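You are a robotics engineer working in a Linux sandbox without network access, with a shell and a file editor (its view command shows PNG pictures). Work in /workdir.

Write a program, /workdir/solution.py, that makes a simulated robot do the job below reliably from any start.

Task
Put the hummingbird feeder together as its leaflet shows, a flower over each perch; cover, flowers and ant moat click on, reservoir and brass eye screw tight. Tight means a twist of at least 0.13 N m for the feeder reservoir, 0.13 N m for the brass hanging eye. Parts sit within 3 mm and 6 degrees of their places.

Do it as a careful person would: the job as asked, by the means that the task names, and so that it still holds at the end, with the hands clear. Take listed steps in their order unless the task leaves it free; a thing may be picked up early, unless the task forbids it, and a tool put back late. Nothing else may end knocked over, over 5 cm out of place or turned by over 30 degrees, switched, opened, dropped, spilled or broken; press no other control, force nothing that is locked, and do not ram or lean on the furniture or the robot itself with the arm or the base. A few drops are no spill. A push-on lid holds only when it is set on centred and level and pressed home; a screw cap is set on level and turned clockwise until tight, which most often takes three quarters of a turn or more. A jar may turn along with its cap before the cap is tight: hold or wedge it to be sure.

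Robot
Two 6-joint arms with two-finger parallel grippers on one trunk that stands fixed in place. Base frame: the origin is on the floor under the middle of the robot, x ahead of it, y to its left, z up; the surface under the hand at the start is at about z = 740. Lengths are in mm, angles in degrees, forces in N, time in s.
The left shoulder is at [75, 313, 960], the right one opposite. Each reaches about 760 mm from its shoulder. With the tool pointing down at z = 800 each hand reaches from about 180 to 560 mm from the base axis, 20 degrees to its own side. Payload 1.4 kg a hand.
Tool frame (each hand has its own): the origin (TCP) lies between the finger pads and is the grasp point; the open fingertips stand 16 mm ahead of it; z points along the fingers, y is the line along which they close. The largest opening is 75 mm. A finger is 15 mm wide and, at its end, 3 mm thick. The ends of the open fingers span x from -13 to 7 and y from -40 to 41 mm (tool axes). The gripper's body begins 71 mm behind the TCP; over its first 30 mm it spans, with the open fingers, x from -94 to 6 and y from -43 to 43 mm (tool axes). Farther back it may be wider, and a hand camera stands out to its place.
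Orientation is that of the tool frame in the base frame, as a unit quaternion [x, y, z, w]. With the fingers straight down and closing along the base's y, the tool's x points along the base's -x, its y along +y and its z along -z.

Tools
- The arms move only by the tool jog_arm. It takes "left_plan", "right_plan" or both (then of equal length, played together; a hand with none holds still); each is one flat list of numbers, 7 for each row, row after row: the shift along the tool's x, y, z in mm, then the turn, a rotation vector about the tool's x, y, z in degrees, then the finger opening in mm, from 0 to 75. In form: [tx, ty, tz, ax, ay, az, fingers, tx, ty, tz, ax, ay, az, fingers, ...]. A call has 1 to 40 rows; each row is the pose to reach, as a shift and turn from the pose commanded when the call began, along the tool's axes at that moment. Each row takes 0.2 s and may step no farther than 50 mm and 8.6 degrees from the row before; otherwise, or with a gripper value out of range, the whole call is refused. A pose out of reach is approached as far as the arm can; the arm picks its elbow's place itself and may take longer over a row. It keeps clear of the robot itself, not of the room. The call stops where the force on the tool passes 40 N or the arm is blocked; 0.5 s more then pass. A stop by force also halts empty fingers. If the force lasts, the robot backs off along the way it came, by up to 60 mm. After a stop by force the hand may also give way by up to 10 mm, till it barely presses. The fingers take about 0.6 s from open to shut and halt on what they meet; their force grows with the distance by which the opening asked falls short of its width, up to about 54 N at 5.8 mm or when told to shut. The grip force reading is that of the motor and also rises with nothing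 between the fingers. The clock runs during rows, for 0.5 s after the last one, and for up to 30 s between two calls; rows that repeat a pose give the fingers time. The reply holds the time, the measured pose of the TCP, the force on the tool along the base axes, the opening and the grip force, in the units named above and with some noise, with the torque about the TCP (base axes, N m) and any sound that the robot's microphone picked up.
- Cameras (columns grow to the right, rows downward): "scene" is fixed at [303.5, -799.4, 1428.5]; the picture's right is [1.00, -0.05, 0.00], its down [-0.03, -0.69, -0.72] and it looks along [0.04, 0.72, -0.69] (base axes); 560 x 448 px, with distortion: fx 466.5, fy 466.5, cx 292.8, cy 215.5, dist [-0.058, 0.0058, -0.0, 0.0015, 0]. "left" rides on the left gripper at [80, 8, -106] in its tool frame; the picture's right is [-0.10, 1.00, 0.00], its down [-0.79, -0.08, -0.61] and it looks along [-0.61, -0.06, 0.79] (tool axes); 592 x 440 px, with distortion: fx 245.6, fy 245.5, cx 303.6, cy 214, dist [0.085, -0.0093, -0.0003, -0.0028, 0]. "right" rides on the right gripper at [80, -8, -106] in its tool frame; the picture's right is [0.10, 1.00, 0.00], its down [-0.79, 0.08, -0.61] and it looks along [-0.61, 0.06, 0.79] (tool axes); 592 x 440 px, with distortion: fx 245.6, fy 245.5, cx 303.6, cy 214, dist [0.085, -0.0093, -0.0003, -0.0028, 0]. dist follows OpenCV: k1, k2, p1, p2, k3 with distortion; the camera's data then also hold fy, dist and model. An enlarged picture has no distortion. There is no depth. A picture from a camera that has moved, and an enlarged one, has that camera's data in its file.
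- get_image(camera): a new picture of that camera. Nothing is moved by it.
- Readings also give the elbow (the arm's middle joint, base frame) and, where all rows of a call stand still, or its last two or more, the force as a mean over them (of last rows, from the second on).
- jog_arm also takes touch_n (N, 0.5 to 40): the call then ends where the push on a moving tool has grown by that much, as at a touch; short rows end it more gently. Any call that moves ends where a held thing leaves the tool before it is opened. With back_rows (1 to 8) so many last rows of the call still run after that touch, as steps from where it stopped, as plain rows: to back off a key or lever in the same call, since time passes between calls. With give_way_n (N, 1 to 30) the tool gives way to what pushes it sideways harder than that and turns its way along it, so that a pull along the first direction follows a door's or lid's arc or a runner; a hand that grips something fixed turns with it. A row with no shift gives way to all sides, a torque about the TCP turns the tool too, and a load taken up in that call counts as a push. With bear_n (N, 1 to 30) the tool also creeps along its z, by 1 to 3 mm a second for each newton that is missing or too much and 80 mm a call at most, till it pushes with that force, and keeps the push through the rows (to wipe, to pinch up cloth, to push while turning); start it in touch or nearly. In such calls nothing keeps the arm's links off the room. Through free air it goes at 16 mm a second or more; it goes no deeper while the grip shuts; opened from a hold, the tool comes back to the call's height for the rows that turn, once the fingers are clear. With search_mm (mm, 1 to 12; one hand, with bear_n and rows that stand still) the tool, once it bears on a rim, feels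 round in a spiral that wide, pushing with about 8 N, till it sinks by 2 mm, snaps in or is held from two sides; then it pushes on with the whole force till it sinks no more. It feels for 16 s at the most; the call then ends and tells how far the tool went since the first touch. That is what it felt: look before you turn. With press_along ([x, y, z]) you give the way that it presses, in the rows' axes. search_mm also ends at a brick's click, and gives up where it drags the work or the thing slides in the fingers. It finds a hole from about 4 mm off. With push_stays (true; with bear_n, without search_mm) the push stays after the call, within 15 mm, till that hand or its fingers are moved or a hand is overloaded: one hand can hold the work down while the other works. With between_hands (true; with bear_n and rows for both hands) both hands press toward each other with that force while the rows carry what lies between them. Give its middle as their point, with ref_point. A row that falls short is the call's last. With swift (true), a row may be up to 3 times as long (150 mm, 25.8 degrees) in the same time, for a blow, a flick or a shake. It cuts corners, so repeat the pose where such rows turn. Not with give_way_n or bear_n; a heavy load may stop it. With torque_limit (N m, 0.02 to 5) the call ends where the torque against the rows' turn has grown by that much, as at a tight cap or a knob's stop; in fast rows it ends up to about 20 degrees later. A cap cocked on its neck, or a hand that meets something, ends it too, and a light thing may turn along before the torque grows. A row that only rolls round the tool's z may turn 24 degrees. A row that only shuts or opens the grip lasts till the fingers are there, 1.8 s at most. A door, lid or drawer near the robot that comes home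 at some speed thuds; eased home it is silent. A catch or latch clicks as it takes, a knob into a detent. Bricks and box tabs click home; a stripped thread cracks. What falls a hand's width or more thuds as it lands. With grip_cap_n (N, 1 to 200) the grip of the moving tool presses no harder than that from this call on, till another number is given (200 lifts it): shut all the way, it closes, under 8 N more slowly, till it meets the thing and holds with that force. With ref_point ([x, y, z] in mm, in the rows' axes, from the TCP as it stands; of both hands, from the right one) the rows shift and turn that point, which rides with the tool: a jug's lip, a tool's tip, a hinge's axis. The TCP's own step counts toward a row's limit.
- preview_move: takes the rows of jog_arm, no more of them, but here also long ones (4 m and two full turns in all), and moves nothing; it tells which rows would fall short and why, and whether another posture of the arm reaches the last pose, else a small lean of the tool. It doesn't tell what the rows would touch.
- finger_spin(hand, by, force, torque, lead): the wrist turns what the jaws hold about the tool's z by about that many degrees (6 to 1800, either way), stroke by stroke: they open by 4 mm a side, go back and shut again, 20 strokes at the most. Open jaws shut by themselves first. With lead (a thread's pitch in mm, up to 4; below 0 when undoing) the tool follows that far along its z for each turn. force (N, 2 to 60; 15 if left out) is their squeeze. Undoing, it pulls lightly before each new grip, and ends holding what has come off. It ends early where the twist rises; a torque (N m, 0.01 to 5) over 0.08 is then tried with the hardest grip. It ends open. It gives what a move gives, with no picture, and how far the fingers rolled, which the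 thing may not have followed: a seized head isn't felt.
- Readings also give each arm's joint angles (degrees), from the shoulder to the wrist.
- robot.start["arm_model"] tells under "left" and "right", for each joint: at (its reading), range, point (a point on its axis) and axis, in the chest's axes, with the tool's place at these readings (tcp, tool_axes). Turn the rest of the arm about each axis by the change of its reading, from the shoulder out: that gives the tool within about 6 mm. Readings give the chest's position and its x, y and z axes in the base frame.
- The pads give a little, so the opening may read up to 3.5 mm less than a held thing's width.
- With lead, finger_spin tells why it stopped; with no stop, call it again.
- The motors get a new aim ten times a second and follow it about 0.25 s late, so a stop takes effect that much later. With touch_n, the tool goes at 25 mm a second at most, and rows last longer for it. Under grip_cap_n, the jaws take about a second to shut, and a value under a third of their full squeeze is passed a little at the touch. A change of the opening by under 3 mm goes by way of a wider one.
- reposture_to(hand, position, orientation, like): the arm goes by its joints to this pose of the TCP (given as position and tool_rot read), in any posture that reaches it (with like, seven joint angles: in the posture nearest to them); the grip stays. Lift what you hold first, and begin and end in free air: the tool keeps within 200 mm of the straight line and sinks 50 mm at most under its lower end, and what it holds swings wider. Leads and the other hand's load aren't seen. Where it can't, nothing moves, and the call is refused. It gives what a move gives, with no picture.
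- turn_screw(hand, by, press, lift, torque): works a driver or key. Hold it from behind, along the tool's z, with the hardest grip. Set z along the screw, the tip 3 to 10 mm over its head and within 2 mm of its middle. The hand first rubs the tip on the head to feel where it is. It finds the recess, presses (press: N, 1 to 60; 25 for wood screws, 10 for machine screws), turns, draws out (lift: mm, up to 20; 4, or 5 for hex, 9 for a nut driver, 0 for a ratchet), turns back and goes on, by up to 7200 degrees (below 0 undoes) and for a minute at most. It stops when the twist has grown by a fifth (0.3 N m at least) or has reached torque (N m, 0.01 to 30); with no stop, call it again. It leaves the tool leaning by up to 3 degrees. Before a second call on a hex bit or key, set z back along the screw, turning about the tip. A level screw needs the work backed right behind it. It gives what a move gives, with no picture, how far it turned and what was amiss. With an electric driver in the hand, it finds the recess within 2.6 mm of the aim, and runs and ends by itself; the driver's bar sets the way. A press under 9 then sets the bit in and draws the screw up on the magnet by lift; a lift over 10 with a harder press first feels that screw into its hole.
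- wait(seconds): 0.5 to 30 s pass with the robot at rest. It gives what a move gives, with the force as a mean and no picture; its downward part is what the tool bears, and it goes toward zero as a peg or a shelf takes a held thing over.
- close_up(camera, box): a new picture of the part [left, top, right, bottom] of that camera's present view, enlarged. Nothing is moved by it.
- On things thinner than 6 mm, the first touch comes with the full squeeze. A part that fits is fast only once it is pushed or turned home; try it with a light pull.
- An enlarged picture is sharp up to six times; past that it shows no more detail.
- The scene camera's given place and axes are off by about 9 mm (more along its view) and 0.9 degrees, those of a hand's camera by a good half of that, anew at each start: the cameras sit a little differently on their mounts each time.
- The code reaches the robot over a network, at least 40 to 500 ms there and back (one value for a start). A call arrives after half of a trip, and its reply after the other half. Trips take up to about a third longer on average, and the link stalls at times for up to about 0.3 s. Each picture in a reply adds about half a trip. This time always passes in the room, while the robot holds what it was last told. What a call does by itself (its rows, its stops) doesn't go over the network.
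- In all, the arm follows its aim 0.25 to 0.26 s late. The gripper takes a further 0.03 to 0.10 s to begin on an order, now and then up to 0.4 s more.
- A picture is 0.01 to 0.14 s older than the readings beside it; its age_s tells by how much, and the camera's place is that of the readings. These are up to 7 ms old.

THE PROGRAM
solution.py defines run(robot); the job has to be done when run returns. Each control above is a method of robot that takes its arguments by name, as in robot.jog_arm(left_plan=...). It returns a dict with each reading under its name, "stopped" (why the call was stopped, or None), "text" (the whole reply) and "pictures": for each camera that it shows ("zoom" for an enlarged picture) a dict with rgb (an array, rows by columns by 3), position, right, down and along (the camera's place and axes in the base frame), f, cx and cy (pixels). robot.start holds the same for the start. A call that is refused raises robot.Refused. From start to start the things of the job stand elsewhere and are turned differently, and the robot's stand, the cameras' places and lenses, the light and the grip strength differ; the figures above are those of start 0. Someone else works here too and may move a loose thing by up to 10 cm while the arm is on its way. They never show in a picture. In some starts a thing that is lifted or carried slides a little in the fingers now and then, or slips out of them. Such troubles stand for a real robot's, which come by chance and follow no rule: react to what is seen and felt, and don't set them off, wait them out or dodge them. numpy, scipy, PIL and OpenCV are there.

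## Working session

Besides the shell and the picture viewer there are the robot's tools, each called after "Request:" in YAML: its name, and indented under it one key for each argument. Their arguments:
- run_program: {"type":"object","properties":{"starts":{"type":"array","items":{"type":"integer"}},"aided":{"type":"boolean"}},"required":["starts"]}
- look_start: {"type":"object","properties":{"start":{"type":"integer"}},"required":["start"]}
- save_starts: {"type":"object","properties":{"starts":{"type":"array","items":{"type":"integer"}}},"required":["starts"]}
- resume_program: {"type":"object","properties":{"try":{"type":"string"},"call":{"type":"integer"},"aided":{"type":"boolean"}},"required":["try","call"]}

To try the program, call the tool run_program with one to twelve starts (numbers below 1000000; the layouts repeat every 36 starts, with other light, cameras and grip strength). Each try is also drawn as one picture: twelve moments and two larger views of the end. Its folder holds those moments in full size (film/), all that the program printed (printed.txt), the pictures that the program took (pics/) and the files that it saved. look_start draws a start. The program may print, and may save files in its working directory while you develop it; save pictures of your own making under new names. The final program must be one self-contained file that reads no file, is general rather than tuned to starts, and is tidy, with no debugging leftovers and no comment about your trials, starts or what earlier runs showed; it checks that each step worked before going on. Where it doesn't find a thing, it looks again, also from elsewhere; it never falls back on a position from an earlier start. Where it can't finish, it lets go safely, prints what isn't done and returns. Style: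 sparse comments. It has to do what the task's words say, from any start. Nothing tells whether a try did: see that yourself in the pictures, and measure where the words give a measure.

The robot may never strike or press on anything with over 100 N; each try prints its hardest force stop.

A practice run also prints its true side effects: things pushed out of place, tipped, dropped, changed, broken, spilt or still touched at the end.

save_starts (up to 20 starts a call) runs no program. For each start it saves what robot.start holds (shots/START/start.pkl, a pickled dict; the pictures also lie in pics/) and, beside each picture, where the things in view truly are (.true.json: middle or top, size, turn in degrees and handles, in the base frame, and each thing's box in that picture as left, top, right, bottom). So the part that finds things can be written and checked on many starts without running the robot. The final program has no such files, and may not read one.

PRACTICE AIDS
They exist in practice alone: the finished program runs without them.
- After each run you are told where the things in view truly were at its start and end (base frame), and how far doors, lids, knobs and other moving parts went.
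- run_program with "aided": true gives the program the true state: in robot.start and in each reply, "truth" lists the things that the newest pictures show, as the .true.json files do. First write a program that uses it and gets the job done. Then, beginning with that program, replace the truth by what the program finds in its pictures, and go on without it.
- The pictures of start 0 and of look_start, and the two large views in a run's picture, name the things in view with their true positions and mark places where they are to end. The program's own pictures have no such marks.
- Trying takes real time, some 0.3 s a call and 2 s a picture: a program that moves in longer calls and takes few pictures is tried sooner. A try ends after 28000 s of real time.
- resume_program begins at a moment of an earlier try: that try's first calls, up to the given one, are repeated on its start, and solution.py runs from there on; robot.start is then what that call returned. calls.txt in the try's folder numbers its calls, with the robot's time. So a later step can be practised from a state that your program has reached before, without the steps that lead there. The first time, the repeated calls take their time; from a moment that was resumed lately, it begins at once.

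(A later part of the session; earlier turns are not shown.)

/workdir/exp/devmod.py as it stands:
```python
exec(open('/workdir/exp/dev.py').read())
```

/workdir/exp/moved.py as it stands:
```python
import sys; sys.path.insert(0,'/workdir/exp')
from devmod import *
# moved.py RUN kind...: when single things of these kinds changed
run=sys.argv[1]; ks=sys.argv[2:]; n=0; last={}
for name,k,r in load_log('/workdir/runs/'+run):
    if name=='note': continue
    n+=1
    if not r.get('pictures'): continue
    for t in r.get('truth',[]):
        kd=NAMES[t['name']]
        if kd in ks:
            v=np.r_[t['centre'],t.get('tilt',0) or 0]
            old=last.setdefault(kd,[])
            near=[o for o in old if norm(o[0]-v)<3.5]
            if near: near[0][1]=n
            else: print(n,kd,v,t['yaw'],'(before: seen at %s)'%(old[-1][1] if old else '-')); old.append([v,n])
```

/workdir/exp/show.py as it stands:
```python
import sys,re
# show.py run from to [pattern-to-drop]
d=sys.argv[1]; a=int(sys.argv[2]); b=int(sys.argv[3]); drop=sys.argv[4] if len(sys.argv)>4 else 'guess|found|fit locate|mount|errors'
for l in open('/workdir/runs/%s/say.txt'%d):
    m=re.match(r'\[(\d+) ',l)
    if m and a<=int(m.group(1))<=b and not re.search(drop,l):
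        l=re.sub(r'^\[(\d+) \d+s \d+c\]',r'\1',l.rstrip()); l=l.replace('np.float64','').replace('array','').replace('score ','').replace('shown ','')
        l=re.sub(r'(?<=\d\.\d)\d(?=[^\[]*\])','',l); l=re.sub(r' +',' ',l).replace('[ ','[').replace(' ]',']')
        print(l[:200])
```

Request:
run_program:
  starts: [20,21,22,23,24,25,26,27,28,29,30,31]
  aided: true

```text
start 20: the program ran to its end; ended at 1387 s after 1082 calls; force stops 0; side effects: none; picture: runs/048_start20/film.png
truly, at the start (base frame, mm): feeder base middle [478.0, -6.0, 754.0], turned -93.0 degrees; perch middle [349.0, 25.0, 747.0], turned -26.0 degrees; perch middle [600.0, -258.0, 747.0], turned 86.0 degrees; perch middle [530.0, -223.0, 754.0], turned -122.0 degrees; perch middle [583.0, -367.0, 747.0], turned -178.0 degrees; rubber gasket middle [477.0, 224.0, 743.0], turned 76.0 degrees; feeder cover middle [360.0, 163.0, 756.0], turned 101.0 degrees; feeder flower middle [388.0, -164.0, 750.0], turned 118.0 degrees; feeder flower middle [595.0, -67.0, 750.0], turned 40.0 degrees; feeder flower middle [287.0, -86.0, 750.0], turned 155.0 degrees; feeder flower middle [600.0, -126.0, 750.0], turned 88.0 degrees; feeder reservoir middle [679.0, 193.0, 802.0], turned 137.0 degrees; ant moat middle [426.0, 369.0, 761.0], turned 81.0 degrees; brass hanging eye middle [520.0, 374.0, 761.0], turned -40.0 degrees; drying board middle [445.0, -335.0, 749.0], turned -90.0 degrees; bottle stand middle [535.0, 150.0, 748.0], turned -90.0 degrees
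truly, at the end (base frame, mm): feeder base middle [332.0, 22.0, 754.0], turned 105.0 degrees; perch middle [415.0, 44.0, 757.0], turned 14.0 degrees; perch middle [310.0, 104.0, 757.0], turned 105.0 degrees; perch middle [354.0, -60.0, 757.0], turned -76.0 degrees; perch middle [250.0, 0.0, 757.0], turned -165.0 degrees; rubber gasket middle [332.0, 23.0, 778.0], turned -148.0 degrees; feeder cover middle [332.0, 22.0, 778.0], turned 105.0 degrees; feeder flower middle [322.0, 62.0, 775.0], turned 175.0 degrees; feeder flower middle [372.0, 33.0, 775.0], turned 25.0 degrees; feeder flower middle [343.0, -17.0, 775.0], turned -5.0 degrees; feeder flower middle [293.0, 12.0, 775.0], turned 104.0 degrees; feeder reservoir middle [332.0, 22.0, 843.0], turned 8.0 degrees; ant moat middle [332.0, 22.0, 917.0], turned -5.0 degrees; brass hanging eye middle [332.0, 22.0, 951.0], turned -156.0 degrees; drying board middle [445.0, -335.0, 749.0], turned -90.0 degrees
The feeder is assembled.
end 1082 calls 1387 s, cpu 166

start 21: the program ran to its end; ended at 2687 s after 2273 calls; force stops 0; side effects: none; picture: runs/048_start21/film.png
truly, at the start (base frame, mm): feeder base middle [453.0, 43.0, 754.0], turned 40.0 degrees; perch middle [653.0, -20.0, 747.0], turned -170.0 degrees; perch middle [360.0, -222.0, 747.0], turned -57.0 degrees; perch middle [631.0, -263.0, 747.0], turned -149.0 degrees; perch middle [370.0, -326.0, 747.0], turned -90.0 degrees; rubber gasket middle [383.0, 444.0, 743.0], turned 18.0 degrees; feeder cover middle [453.0, 273.0, 756.0], turned -65.0 degrees; feeder flower middle [464.0, -435.0, 750.0], turned -51.0 degrees; feeder flower middle [653.0, -325.0, 750.0], turned 145.0 degrees; feeder flower middle [364.0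, -116.0, 750.0], turned -105.0 degrees; feeder flower middle [630.0, -135.0, 750.0], turned -29.0 degrees; feeder reservoir middle [423.0, 478.0, 802.0], turned 158.0 degrees; ant moat middle [680.0, 315.0, 761.0], turned -44.0 degrees; brass hanging eye middle [443.0, 390.0, 761.0], turned 29.0 degrees; drying board middle [495.0, -235.0, 749.0], turned -90.0 degrees; bottle stand middle [585.0, 250.0, 748.0], turned -90.0 degrees
truly, at the end (base frame, mm): feeder base middle [409.0, 83.0, 754.0], turned -161.0 degrees; perch middle [489.0, 110.0, 757.0], turned 19.0 degrees; perch middle [381.0, 163.0, 757.0], turned 109.0 degrees; perch middle [328.0, 55.0, 757.0], turned -161.0 degrees; perch middle [436.0, 2.0, 757.0], turned -71.0 degrees; rubber gasket middle [408.0, 81.0, 778.0], turned 24.0 degrees; feeder cover middle [409.0, 83.0, 778.0], turned 110.0 degrees; feeder flower middle [423.0, 44.0, 775.0], turned -80.0 degrees; feeder flower middle [447.0, 96.0, 775.0], turned 9.0 degrees; feeder flower middle [370.0, 69.0, 775.0], turned 89.0 degrees; feeder flower middle [395.0, 121.0, 775.0], turned -100.0 degrees; feeder reservoir middle [409.0, 83.0, 843.0], turned -43.0 degrees; ant moat middle [409.0, 83.0, 917.0], turned -123.0 degrees; brass hanging eye middle [409.0, 83.0, 951.0], turned -118.0 degrees; drying board middle [495.0, -235.0, 749.0], turned -90.0 degrees; bottle stand middle [585.0, 250.0, 748.0], turned -90.0 degrees
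Starting over from a new look: the perch did not find its hole
Starting over from a new look: the perch could not be taken
Starting over from a new look: the perch could not be taken
Starting over from a new look: the perch did not find its hole
The feeder is assembled.
end 2273 calls 2687 s, cpu 316

start 22: the program ran to its end; ended at 2202 s after 1544 calls; force stops 0; side effects: none; picture: runs/048_start22/film.png
truly, at the start (base frame, mm): feeder base middle [417.0, 110.0, 754.0], turned 102.0 degrees; perch middle [599.0, 88.0, 747.0], turned -146.0 degrees; perch middle [465.0, -34.0, 751.0], turned -84.0 degrees; perch middle [608.0, -76.0, 747.0], turned 77.0 degrees; perch middle [286.0, -216.0, 747.0], turned 121.0 degrees; rubber gasket middle [562.0, 196.0, 743.0], turned 61.0 degrees; feeder cover middle [363.0, 295.0, 756.0], turned 97.0 degrees; feeder flower middle [349.0, -14.0, 750.0], turned 173.0 degrees; feeder flower middle [416.0, -383.0, 750.0], turned -83.0 degrees; feeder flower middle [313.0, -132.0, 750.0], turned 58.0 degrees; feeder flower middle [575.0, -210.0, 750.0], turned 156.0 degrees; feeder reservoir middle [416.0, 552.0, 802.0], turned -88.0 degrees; ant moat middle [478.0, 433.0, 761.0], turned 41.0 degrees; brass hanging eye middle [634.0, 485.0, 761.0], turned -163.0 degrees; bottle stand middle [535.0, 300.0, 748.0], turned -90.0 degrees; drying board middle [445.0, -185.0, 749.0], turned -90.0 degrees
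truly, at the end (base frame, mm): feeder base middle [366.0, 173.0, 754.0], turned 86.0 degrees; perch middle [373.0, 257.0, 758.0], turned 84.0 degrees; perch middle [450.0, 166.0, 757.0], turned -4.0 degrees; perch middle [359.0, 88.0, 757.0], turned -94.0 degrees; perch middle [281.0, 179.0, 757.0], turned 176.0 degrees; rubber gasket middle [366.0, 173.0, 778.0], turned -169.0 degrees; feeder cover middle [366.0, 173.0, 778.0], turned -94.0 degrees; feeder flower middle [325.0, 175.0, 775.0], turned 126.0 degrees; feeder flower middle [369.0, 213.0, 775.0], turned -44.0 degrees; feeder flower middle [406.0, 170.0, 775.0], turned 26.0 degrees; feeder flower middle [363.0, 132.0, 775.0], turned -64.0 degrees; feeder reservoir middle [366.0, 173.0, 843.0], turned 159.0 degrees; ant moat middle [366.0, 173.0, 917.0], turned -39.0 degrees; brass hanging eye middle [366.0, 173.0, 951.0], turned 104.0 degrees; bottle stand middle [535.0, 300.0, 748.0], turned -90.0 degrees; drying board middle [445.0, -186.0, 749.0], turned -90.0 degrees
Starting over from a new look: no way was found to take the perch
Starting over from a new look: no way was found to take the perch
Starting over from a new look: the perch slipped out of the fingers
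Starting over from a new look: the perch could not be taken
Starting over from a new look: the base is not where it was
The feeder is assembled.
end 1543 calls 2201 s, cpu 361

start 23: the program ran to its end; ended at 1628 s after 1238 calls; force stops 0; side effects: none; picture: runs/048_start23/film.png
truly, at the start (base frame, mm): feeder base middle [409.0, -8.0, 754.0], turned 25.0 degrees; perch middle [547.0, -396.0, 747.0], turned -103.0 degrees; perch middle [651.0, -166.0, 747.0], turned -39.0 degrees; perch middle [281.0, -398.0, 747.0], turned 163.0 degrees; perch middle [330.0, -230.0, 751.0], turned -180.0 degrees; rubber gasket middle [277.0, 128.0, 743.0], turned 91.0 degrees; feeder cover middle [378.0, 246.0, 756.0], turned -154.0 degrees; feeder flower middle [556.0, 115.0, 750.0], turned -59.0 degrees; feeder flower middle [561.0, -115.0, 750.0], turned 79.0 degrees; feeder flower middle [590.0, -329.0, 750.0], turned -168.0 degrees; feeder flower middle [309.0, -325.0, 750.0], turned 98.0 degrees; feeder reservoir middle [628.0, 124.0, 802.0], turned 145.0 degrees; ant moat middle [339.0, 407.0, 761.0], turned -117.0 degrees; brass hanging eye middle [253.0, 238.0, 761.0], turned 38.0 degrees; drying board middle [431.0, -270.0, 749.0], turned -90.0 degrees; bottle stand middle [535.0, 200.0, 748.0], turned -90.0 degrees
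truly, at the end (base frame, mm): feeder base middle [343.0, 3.0, 754.0], turned 6.0 degrees; perch middle [258.0, -5.0, 757.0], turned -174.0 degrees; perch middle [334.0, 88.0, 757.0], turned 96.0 degrees; perch middle [427.0, 12.0, 757.0], turned 6.0 degrees; perch middle [351.0, -81.0, 757.0], turned -84.0 degrees; rubber gasket middle [343.0, 2.0, 778.0], turned 128.0 degrees; feeder cover middle [343.0, 3.0, 778.0], turned 96.0 degrees; feeder flower middle [384.0, 7.0, 775.0], turned -25.0 degrees; feeder flower middle [339.0, 44.0, 775.0], turned -94.0 degrees; feeder flower middle [347.0, -38.0, 775.0], turned 6.0 degrees; feeder flower middle [302.0, -1.0, 775.0], turned 35.0 degrees; feeder reservoir middle [343.0, 3.0, 843.0], turned 2.0 degrees; ant moat middle [343.0, 3.0, 917.0], turned -169.0 degrees; brass hanging eye middle [343.0, 3.0, 951.0], turned 108.0 degrees; drying board middle [431.0, -270.0, 749.0], turned -90.0 degrees; bottle stand middle [535.0, 200.0, 748.0], turned -90.0 degrees
Starting over from a new look: the flower is not where it was
The feeder is assembled.
end 1237 calls 1628 s, cpu 206

start 24: the program ran to its end; ended at 1287 s after 1086 calls; force stops 0; side effects: none; picture: runs/048_start24/film.png
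truly, at the start (base frame, mm): feeder base middle [381.0, 42.0, 754.0], turned 177.0 degrees; perch middle [561.0, -208.0, 747.0], turned 165.0 degrees; perch middle [253.0, -209.0, 747.0], turned -23.0 degrees; perch middle [262.0, -338.0, 747.0], turned -48.0 degrees; perch middle [522.0, -284.0, 747.0], turned 138.0 degrees; rubber gasket middle [561.0, 191.0, 743.0], turned 76.0 degrees; feeder cover middle [342.0, 236.0, 756.0], turned -17.0 degrees; feeder flower middle [253.0, 25.0, 750.0], turned 9.0 degrees; feeder flower middle [254.0, -135.0, 750.0], turned 5.0 degrees; feeder flower middle [481.0, -153.0, 749.0], turned -81.0 degrees; feeder flower middle [250.0, -26.0, 750.0], turned 82.0 degrees; feeder reservoir middle [269.0, 472.0, 802.0], turned 107.0 degrees; ant moat middle [546.0, 368.0, 761.0], turned 171.0 degrees; brass hanging eye middle [365.0, 387.0, 761.0], turned -65.0 degrees; drying board middle [395.0, -235.0, 749.0], turned -90.0 degrees; bottle stand middle [485.0, 250.0, 748.0], turned -90.0 degrees
truly, at the end (base frame, mm): feeder base middle [385.0, 106.0, 754.0], turned 94.0 degrees; perch middle [469.0, 112.0, 758.0], turned 2.0 degrees; perch middle [379.0, 191.0, 757.0], turned 93.0 degrees; perch middle [390.0, 22.0, 757.0], turned -86.0 degrees; perch middle [300.0, 101.0, 757.0], turned -176.0 degrees; rubber gasket middle [385.0, 107.0, 778.0], turned 47.0 degrees; feeder cover middle [385.0, 106.0, 778.0], turned 92.0 degrees; feeder flower middle [344.0, 105.0, 775.0], turned -28.0 degrees; feeder flower middle [426.0, 108.0, 775.0], turned 51.0 degrees; feeder flower middle [386.0, 66.0, 775.0], turned 21.0 degrees; feeder flower middle [383.0, 147.0, 775.0], turned 42.0 degrees; feeder reservoir middle [385.0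, 106.0, 843.0], turned -27.0 degrees; ant moat middle [385.0, 106.0, 917.0], turned 78.0 degrees; brass hanging eye middle [385.0, 106.0, 951.0], turned -162.0 degrees; drying board middle [395.0, -235.0, 749.0], turned -90.0 degrees; bottle stand middle [485.0, 250.0, 748.0], turned -90.0 degrees
Starting over from a new look: the flower is not where it was
Starting over from a new look: the flower is not where it was
The feeder is assembled.
end 1086 calls 1287 s, cpu 161

start 25: the program ran to its end; ended at 1399 s after 1108 calls; force stops 0; side effects: none; picture: runs/048_start25/film.png
truly, at the start (base frame, mm): feeder base middle [568.0, -38.0, 754.0], turned 95.0 degrees; perch middle [367.0, -137.0, 747.0], turned 64.0 degrees; perch middle [663.0, -261.0, 747.0], turned 172.0 degrees; perch middle [470.0, -541.0, 747.0], turned 167.0 degrees; perch middle [649.0, -210.0, 747.0], turned -178.0 degrees; rubber gasket middle [512.0, 369.0, 743.0], turned 11.0 degrees; feeder cover middle [369.0, 146.0, 756.0], turned -71.0 degrees; feeder flower middle [320.0, -50.0, 750.0], turned -74.0 degrees; feeder flower middle [424.0, -101.0, 750.0], turned -179.0 degrees; feeder flower middle [557.0, -171.0, 750.0], turned 52.0 degrees; feeder flower middle [351.0, -284.0, 750.0], turned 88.0 degrees; feeder reservoir middle [560.0, 142.0, 802.0], turned 30.0 degrees; ant moat middle [470.0, 284.0, 761.0], turned -67.0 degrees; brass hanging eye middle [644.0, 307.0, 761.0], turned -136.0 degrees; bottle stand middle [509.0, 106.0, 748.0], turned -96.0 degrees; drying board middle [495.0, -335.0, 749.0], turned -90.0 degrees
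truly, at the end (base frame, mm): feeder base middle [426.0, 246.0, 754.0], turned 30.0 degrees; perch middle [383.0, 320.0, 758.0], turned 118.0 degrees; perch middle [468.0, 173.0, 757.0], turned -60.0 degrees; perch middle [499.0, 289.0, 757.0], turned 30.0 degrees; perch middle [352.0, 204.0, 757.0], turned -150.0 degrees; rubber gasket middle [425.0, 247.0, 778.0], turned 133.0 degrees; feeder cover middle [426.0, 246.0, 778.0], turned 121.0 degrees; feeder flower middle [447.0, 211.0, 775.0], turned 112.0 degrees; feeder flower middle [461.0, 267.0, 775.0], turned -19.0 degrees; feeder flower middle [405.0, 281.0, 775.0], turned 50.0 degrees; feeder flower middle [390.0, 225.0, 775.0], turned 41.0 degrees; feeder reservoir middle [426.0, 246.0, 843.0], turned -162.0 degrees; ant moat middle [426.0, 246.0, 917.0], turned 138.0 degrees; brass hanging eye middle [426.0, 246.0, 951.0], turned -33.0 degrees; drying board middle [495.0, -335.0, 749.0], turned -90.0 degrees
The feeder is assembled.
end 1107 calls 1399 s, cpu 156

start 26: the program ran to its end; ended at 1776 s after 1213 calls; force stops 0; side effects: none; picture: runs/048_start26/film.png
truly, at the start (base frame, mm): feeder base middle [359.0, 102.0, 754.0], turned -179.0 degrees; perch middle [201.0, -171.0, 747.0], turned -158.0 degrees; perch middle [242.0, 157.0, 747.0], turned 97.0 degrees; perch middle [413.0, -174.0, 755.0], turned 169.0 degrees; perch middle [238.0, 11.0, 747.0], turned -78.0 degrees; rubber gasket middle [205.0, 338.0, 743.0], turned 29.0 degrees; feeder cover middle [308.0, 282.0, 756.0], turned -94.0 degrees; feeder flower middle [384.0, -378.0, 750.0], turned -17.0 degrees; feeder flower middle [203.0, 91.0, 750.0], turned -111.0 degrees; feeder flower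 middle [572.0, -240.0, 750.0], turned -170.0 degrees; feeder flower middle [223.0, -274.0, 750.0], turned 101.0 degrees; feeder reservoir middle [527.0, -36.0, 802.0], turned 64.0 degrees; ant moat middle [376.0, 401.0, 761.0], turned -4.0 degrees; brass hanging eye middle [304.0, 390.0, 761.0], turned -22.0 degrees; bottle stand middle [435.0, 300.0, 748.0], turned -90.0 degrees; drying board middle [345.0, -185.0, 749.0], turned -90.0 degrees
truly, at the end (base frame, mm): feeder base middle [376.0, 106.0, 754.0], turned -80.0 degrees; perch middle [293.0, 92.0, 757.0], turned -170.0 degrees; perch middle [392.0, 23.0, 757.0], turned -80.0 degrees; perch middle [362.0, 190.0, 757.0], turned 100.0 degrees; perch middle [460.0, 121.0, 757.0], turned 10.0 degrees; rubber gasket middle [205.0, 338.0, 743.0], turned 29.0 degrees; feeder cover middle [376.0, 106.0, 778.0], turned -79.0 degrees; feeder flower middle [417.0, 114.0, 776.0], turned -19.0 degrees; feeder flower middle [368.0, 146.0, 775.0], turned -50.0 degrees; feeder flower middle [336.0, 99.0, 775.0], turned -119.0 degrees; feeder flower middle [384.0, 66.0, 775.0], turned 131.0 degrees; feeder reservoir middle [527.0, -36.0, 802.0], turned 64.0 degrees; ant moat middle [376.0, 401.0, 761.0], turned -4.0 degrees; brass hanging eye middle [304.0, 390.0, 761.0], turned -22.0 degrees; bottle stand middle [435.0, 300.0, 748.0], turned -90.0 degrees; drying board middle [345.0, -185.0, 749.0], turned -90.0 degrees
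Starting over from a new look: the perch is not where it was
Starting over from a new look: the perch is not where it was
Starting over from a new look: the base is not where it was
Starting over from a new look: the perch is not where it was
Starting over from a new look: no way was found to take the gasket
Starting over from a new look: no way was found to take the gasket
Starting over from a new look: no way was found to take the gasket
Starting over from a new look: no way was found to take the gasket
Not done: gasket, reservoir, moat, eye
end 1213 calls 1776 s, cpu 339

start 27: the program ran to its end; ended at 1361 s after 1040 calls; force stops 0; side effects: none; picture: runs/048_start27/film.png
truly, at the start (base frame, mm): feeder base middle [527.0, -38.0, 754.0], turned 84.0 degrees; perch middle [341.0, -259.0, 747.0], turned 86.0 degrees; perch middle [318.0, -184.0, 747.0], turned -55.0 degrees; perch middle [456.0, -505.0, 747.0], turned -159.0 degrees; perch middle [374.0, -115.0, 747.0], turned 110.0 degrees; rubber gasket middle [390.0, 198.0, 743.0], turned 100.0 degrees; feeder cover middle [324.0, 11.0, 756.0], turned 106.0 degrees; feeder flower middle [298.0, -116.0, 750.0], turned -166.0 degrees; feeder flower middle [584.0, -204.0, 750.0], turned -111.0 degrees; feeder flower middle [364.0, -352.0, 749.0], turned 59.0 degrees; feeder flower middle [340.0, -461.0, 750.0], turned 9.0 degrees; feeder reservoir middle [385.0, 134.0, 802.0], turned 176.0 degrees; ant moat middle [612.0, 267.0, 761.0], turned 140.0 degrees; brass hanging eye middle [604.0, 113.0, 761.0], turned 102.0 degrees; bottle stand middle [535.0, 150.0, 748.0], turned -90.0 degrees; drying board middle [452.0, -317.0, 749.0], turned -88.0 degrees
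truly, at the end (base frame, mm): feeder base middle [340.0, 52.0, 754.0], turned -125.0 degrees; perch middle [291.0, -18.0, 757.0], turned -125.0 degrees; perch middle [409.0, 3.0, 757.0], turned -35.0 degrees; perch middle [389.0, 121.0, 757.0], turned 55.0 degrees; perch middle [270.0, 100.0, 757.0], turned 145.0 degrees; rubber gasket middle [340.0, 51.0, 778.0], turned 65.0 degrees; feeder cover middle [340.0, 52.0, 778.0], turned -124.0 degrees; feeder flower middle [306.0, 75.0, 775.0], turned -144.0 degrees; feeder flower middle [374.0, 29.0, 775.0], turned -144.0 degrees; feeder flower middle [317.0, 18.0, 775.0], turned -35.0 degrees; feeder flower middle [363.0, 86.0, 775.0], turned 67.0 degrees; feeder reservoir middle [340.0, 52.0, 843.0], turned -15.0 degrees; ant moat middle [340.0, 52.0, 917.0], turned 66.0 degrees; brass hanging eye middle [340.0, 52.0, 951.0], turned 52.0 degrees; drying board middle [452.0, -317.0, 749.0], turned -88.0 degrees
The feeder is assembled.
end 1039 calls 1361 s, cpu 140

start 28: the program ran to its end; ended at 1941 s after 1473 calls; force stops 0; side effects: none; picture: runs/048_start28/film.png
truly, at the start (base frame, mm): feeder base middle [387.0, 109.0, 754.0], turned -119.0 degrees; perch middle [302.0, -309.0, 747.0], turned 59.0 degrees; perch middle [306.0, -239.0, 747.0], turned -40.0 degrees; perch middle [318.0, -157.0, 747.0], turned -143.0 degrees; perch middle [604.0, -173.0, 747.0], turned -121.0 degrees; rubber gasket middle [345.0, 472.0, 743.0], turned 13.0 degrees; feeder cover middle [327.0, 348.0, 756.0], turned 8.0 degrees; feeder flower middle [305.0, -37.0, 750.0], turned -53.0 degrees; feeder flower middle [572.0, 6.0, 750.0], turned 19.0 degrees; feeder flower middle [290.0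, -90.0, 750.0], turned 8.0 degrees; feeder flower middle [557.0, -58.0, 750.0], turned 9.0 degrees; feeder reservoir middle [461.0, 352.0, 802.0], turned -88.0 degrees; ant moat middle [531.0, 494.0, 761.0], turned -41.0 degrees; brass hanging eye middle [295.0, 481.0, 761.0], turned -52.0 degrees; drying board middle [445.0, -185.0, 749.0], turned -90.0 degrees; bottle stand middle [535.0, 300.0, 748.0], turned -90.0 degrees
truly, at the end (base frame, mm): feeder base middle [338.0, 104.0, 754.0], turned 19.0 degrees; perch middle [311.0, 185.0, 757.0], turned 109.0 degrees; perch middle [365.0, 24.0, 757.0], turned -71.0 degrees; perch middle [418.0, 131.0, 757.0], turned 19.0 degrees; perch middle [257.0, 77.0, 757.0], turned -161.0 degrees; rubber gasket middle [338.0, 105.0, 778.0], turned 122.0 degrees; feeder cover middle [338.0, 104.0, 778.0], turned 109.0 degrees; feeder flower middle [376.0, 117.0, 775.0], turned -71.0 degrees; feeder flower middle [351.0, 65.0, 775.0], turned -41.0 degrees; feeder flower middle [299.0, 91.0, 775.0], turned -31.0 degrees; feeder flower middle [324.0, 143.0, 775.0], turned 141.0 degrees; feeder reservoir middle [338.0, 104.0, 843.0], turned 7.0 degrees; ant moat middle [338.0, 104.0, 917.0], turned 93.0 degrees; brass hanging eye middle [338.0, 104.0, 951.0], turned -151.0 degrees; bottle stand middle [535.0, 300.0, 748.0], turned -90.0 degrees; drying board middle [445.0, -185.0, 749.0], turned -90.0 degrees
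Starting over from a new look: the perch did not find its hole
The feeder is assembled.
end 1473 calls 1941 s, cpu 192

start 29: the program ran to its end; ended at 1854 s after 1568 calls; force stops 0; side effects: none; picture: runs/048_start29/film.png
truly, at the start (base frame, mm): feeder base middle [451.0, -19.0, 754.0], turned 66.0 degrees; perch middle [349.0, -172.0, 747.0], turned 20.0 degrees; perch middle [495.0, 147.0, 747.0], turned 105.0 degrees; perch middle [560.0, -436.0, 751.0], turned 18.0 degrees; perch middle [628.0, -170.0, 747.0], turned -86.0 degrees; rubber gasket middle [610.0, 77.0, 743.0], turned -152.0 degrees; feeder cover middle [421.0, 276.0, 756.0], turned -62.0 degrees; feeder flower middle [359.0, -336.0, 750.0], turned 94.0 degrees; feeder flower middle [345.0, -233.0, 750.0], turned -172.0 degrees; feeder flower middle [397.0, -452.0, 750.0], turned 133.0 degrees; feeder flower middle [590.0, -309.0, 749.0], turned 70.0 degrees; feeder reservoir middle [559.0, 408.0, 802.0], turned -164.0 degrees; ant moat middle [649.0, 295.0, 761.0], turned -88.0 degrees; brass hanging eye middle [744.0, 289.0, 761.0], turned -66.0 degrees; drying board middle [495.0, -285.0, 749.0], turned -90.0 degrees
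truly, at the end (base frame, mm): feeder base middle [370.0, 149.0, 754.0], turned -15.0 degrees; perch middle [452.0, 126.0, 757.0], turned -15.0 degrees; perch middle [391.0, 231.0, 757.0], turned 75.0 degrees; perch middle [347.0, 67.0, 757.0], turned -105.0 degrees; perch middle [288.0, 171.0, 757.0], turned 165.0 degrees; rubber gasket middle [368.0, 149.0, 778.0], turned 166.0 degrees; feeder cover middle [370.0, 149.0, 778.0], turned 164.0 degrees; feeder flower middle [409.0, 138.0, 775.0], turned 135.0 degrees; feeder flower middle [359.0, 109.0, 775.0], turned -55.0 degrees; feeder flower middle [381.0, 188.0, 775.0], turned -116.0 degrees; feeder flower middle [330.0, 159.0, 775.0], turned 34.0 degrees; feeder reservoir middle [370.0, 149.0, 843.0], turned 170.0 degrees; ant moat middle [370.0, 149.0, 917.0], turned 167.0 degrees; brass hanging eye middle [768.0, 308.0, 746.0], turned -35.0 degrees; drying board middle [491.0, -286.0, 749.0], turned -89.0 degrees
Starting over from a new look: the perch did not find its hole
Starting over from a new look: out of the right arm's reach
Starting over from a new look: the base is not where it was
Starting over from a new look: no way was found to take the eye
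Starting over from a new look: no way was found to take the eye
Starting over from a new look: no way was found to take the eye
Starting over from a new look: no way was found to take the eye
Starting over from a new look: no way was found to take the eye
Not done: eye
end 1567 calls 1854 s, cpu 301

start 30: the program ran to its end; ended at 1746 s after 1306 calls; force stops 0; side effects: none; picture: runs/048_start30/film.png
truly, at the start (base frame, mm): feeder base middle [416.0, 58.0, 754.0], turned 171.0 degrees; perch middle [663.0, -103.0, 747.0], turned -68.0 degrees; perch middle [369.0, -195.0, 747.0], turned -102.0 degrees; perch middle [607.0, -175.0, 747.0], turned 120.0 degrees; perch middle [428.0, -97.0, 747.0], turned -64.0 degrees; rubber gasket middle [688.0, 319.0, 743.0], turned -129.0 degrees; feeder cover middle [381.0, 328.0, 756.0], turned 72.0 degrees; feeder flower middle [505.0, -464.0, 750.0], turned 21.0 degrees; feeder flower middle [729.0, -270.0, 750.0], turned 72.0 degrees; feeder flower middle [344.0, -326.0, 750.0], turned -121.0 degrees; feeder flower middle [421.0, -460.0, 750.0], turned 44.0 degrees; feeder reservoir middle [687.0, 64.0, 802.0], turned 123.0 degrees; ant moat middle [626.0, 434.0, 761.0], turned -143.0 degrees; brass hanging eye middle [529.0, 282.0, 761.0], turned 142.0 degrees; bottle stand middle [585.0, 200.0, 748.0], turned -90.0 degrees; drying board middle [495.0, -285.0, 749.0], turned -90.0 degrees
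truly, at the end (base frame, mm): feeder base middle [377.0, 80.0, 754.0], turned -94.0 degrees; perch middle [384.0, 165.0, 757.0], turned 86.0 degrees; perch middle [293.0, 86.0, 757.0], turned 176.0 degrees; perch middle [371.0, -5.0, 757.0], turned -94.0 degrees; perch middle [462.0, 73.0, 757.0], turned -4.0 degrees; rubber gasket middle [377.0, 79.0, 778.0], turned 104.0 degrees; feeder cover middle [377.0, 80.0, 778.0], turned -6.0 degrees; feeder flower middle [418.0, 75.0, 775.0], turned 23.0 degrees; feeder flower middle [382.0, 121.0, 775.0], turned -128.0 degrees; feeder flower middle [337.0, 85.0, 775.0], turned 163.0 degrees; feeder flower middle [373.0, 39.0, 775.0], turned -147.0 degrees; feeder reservoir middle [377.0, 80.0, 843.0], turned 26.0 degrees; ant moat middle [377.0, 80.0, 917.0], turned 127.0 degrees; brass hanging eye middle [377.0, 80.0, 951.0], turned 30.0 degrees; drying board middle [494.0, -285.0, 749.0], turned -90.0 degrees
Starting over from a new look: the perch did not find its hole
Starting over from a new look: the reservoir is not where it was
The feeder is assembled.
end 1305 calls 1746 s, cpu 212

start 31: the program ran to its end; ended at 1033 s after 836 calls; force stops 0; side effects: none; picture: runs/048_start31/film.png
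truly, at the start (base frame, mm): feeder base middle [489.0, -4.0, 754.0], turned 105.0 degrees; perch middle [270.0, -104.0, 747.0], turned -90.0 degrees; perch middle [299.0, -289.0, 747.0], turned -85.0 degrees; perch middle [601.0, -179.0, 747.0], turned -84.0 degrees; perch middle [305.0, -384.0, 747.0], turned 59.0 degrees; rubber gasket middle [435.0, 386.0, 743.0], turned 19.0 degrees; feeder cover middle [295.0, 134.0, 756.0], turned 71.0 degrees; feeder flower middle [582.0, -237.0, 750.0], turned -71.0 degrees; feeder flower middle [523.0, -479.0, 750.0], turned -14.0 degrees; feeder flower middle [494.0, -431.0, 750.0], turned 158.0 degrees; feeder flower middle [312.0, -155.0, 750.0], turned 60.0 degrees; feeder reservoir middle [567.0, 302.0, 802.0], turned -122.0 degrees; ant moat middle [309.0, 411.0, 761.0], turned -5.0 degrees; brass hanging eye middle [542.0, 372.0, 761.0], turned -90.0 degrees; drying board middle [445.0, -285.0, 749.0], turned -90.0 degrees; bottle stand middle [535.0, 200.0, 748.0], turned -90.0 degrees
truly, at the end (base frame, mm): feeder base middle [281.0, 23.0, 754.0], turned -91.0 degrees; perch middle [546.0, -78.0, 751.0], turned -71.0 degrees; perch middle [366.0, 21.0, 757.0], turned -1.0 degrees; perch middle [530.0, -99.0, 751.0], turned -30.0 degrees; perch middle [506.0, -85.0, 753.0], turned 0.0 degrees; feeder cover middle [281.0, 23.0, 778.0], turned -90.0 degrees; feeder flower middle [582.0, -237.0, 750.0], turned -71.0 degrees; feeder flower middle [523.0, -479.0, 750.0], turned -14.0 degrees; feeder flower middle [494.0, -431.0, 750.0], turned 158.0 degrees; feeder flower middle [312.0, -155.0, 750.0], turned 60.0 degrees; feeder reservoir middle [567.0, 302.0, 802.0], turned -122.0 degrees; ant moat middle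 [309.0, 411.0, 761.0], turned -5.0 degrees; brass hanging eye middle [542.0, 372.0, 761.0], turned -90.0 degrees; drying board middle [445.0, -285.0, 749.0], turned -90.0 degrees
Starting over from a new look: the base is not where it was
Starting over from a new look: out of the right arm's reach
Starting over from a new look: the base is not where it was
Starting over from a new look: the base is not where it was
Starting over from a new look: the base is not where it was
Starting over from a new look: the perch is not where it was
Starting over from a new look: the base is not where it was
Starting over from a new look: the perch is not where it was
Not done: perch, flower, gasket, reservoir, moat, eye
end 836 calls 1033 s, cpu 250
```

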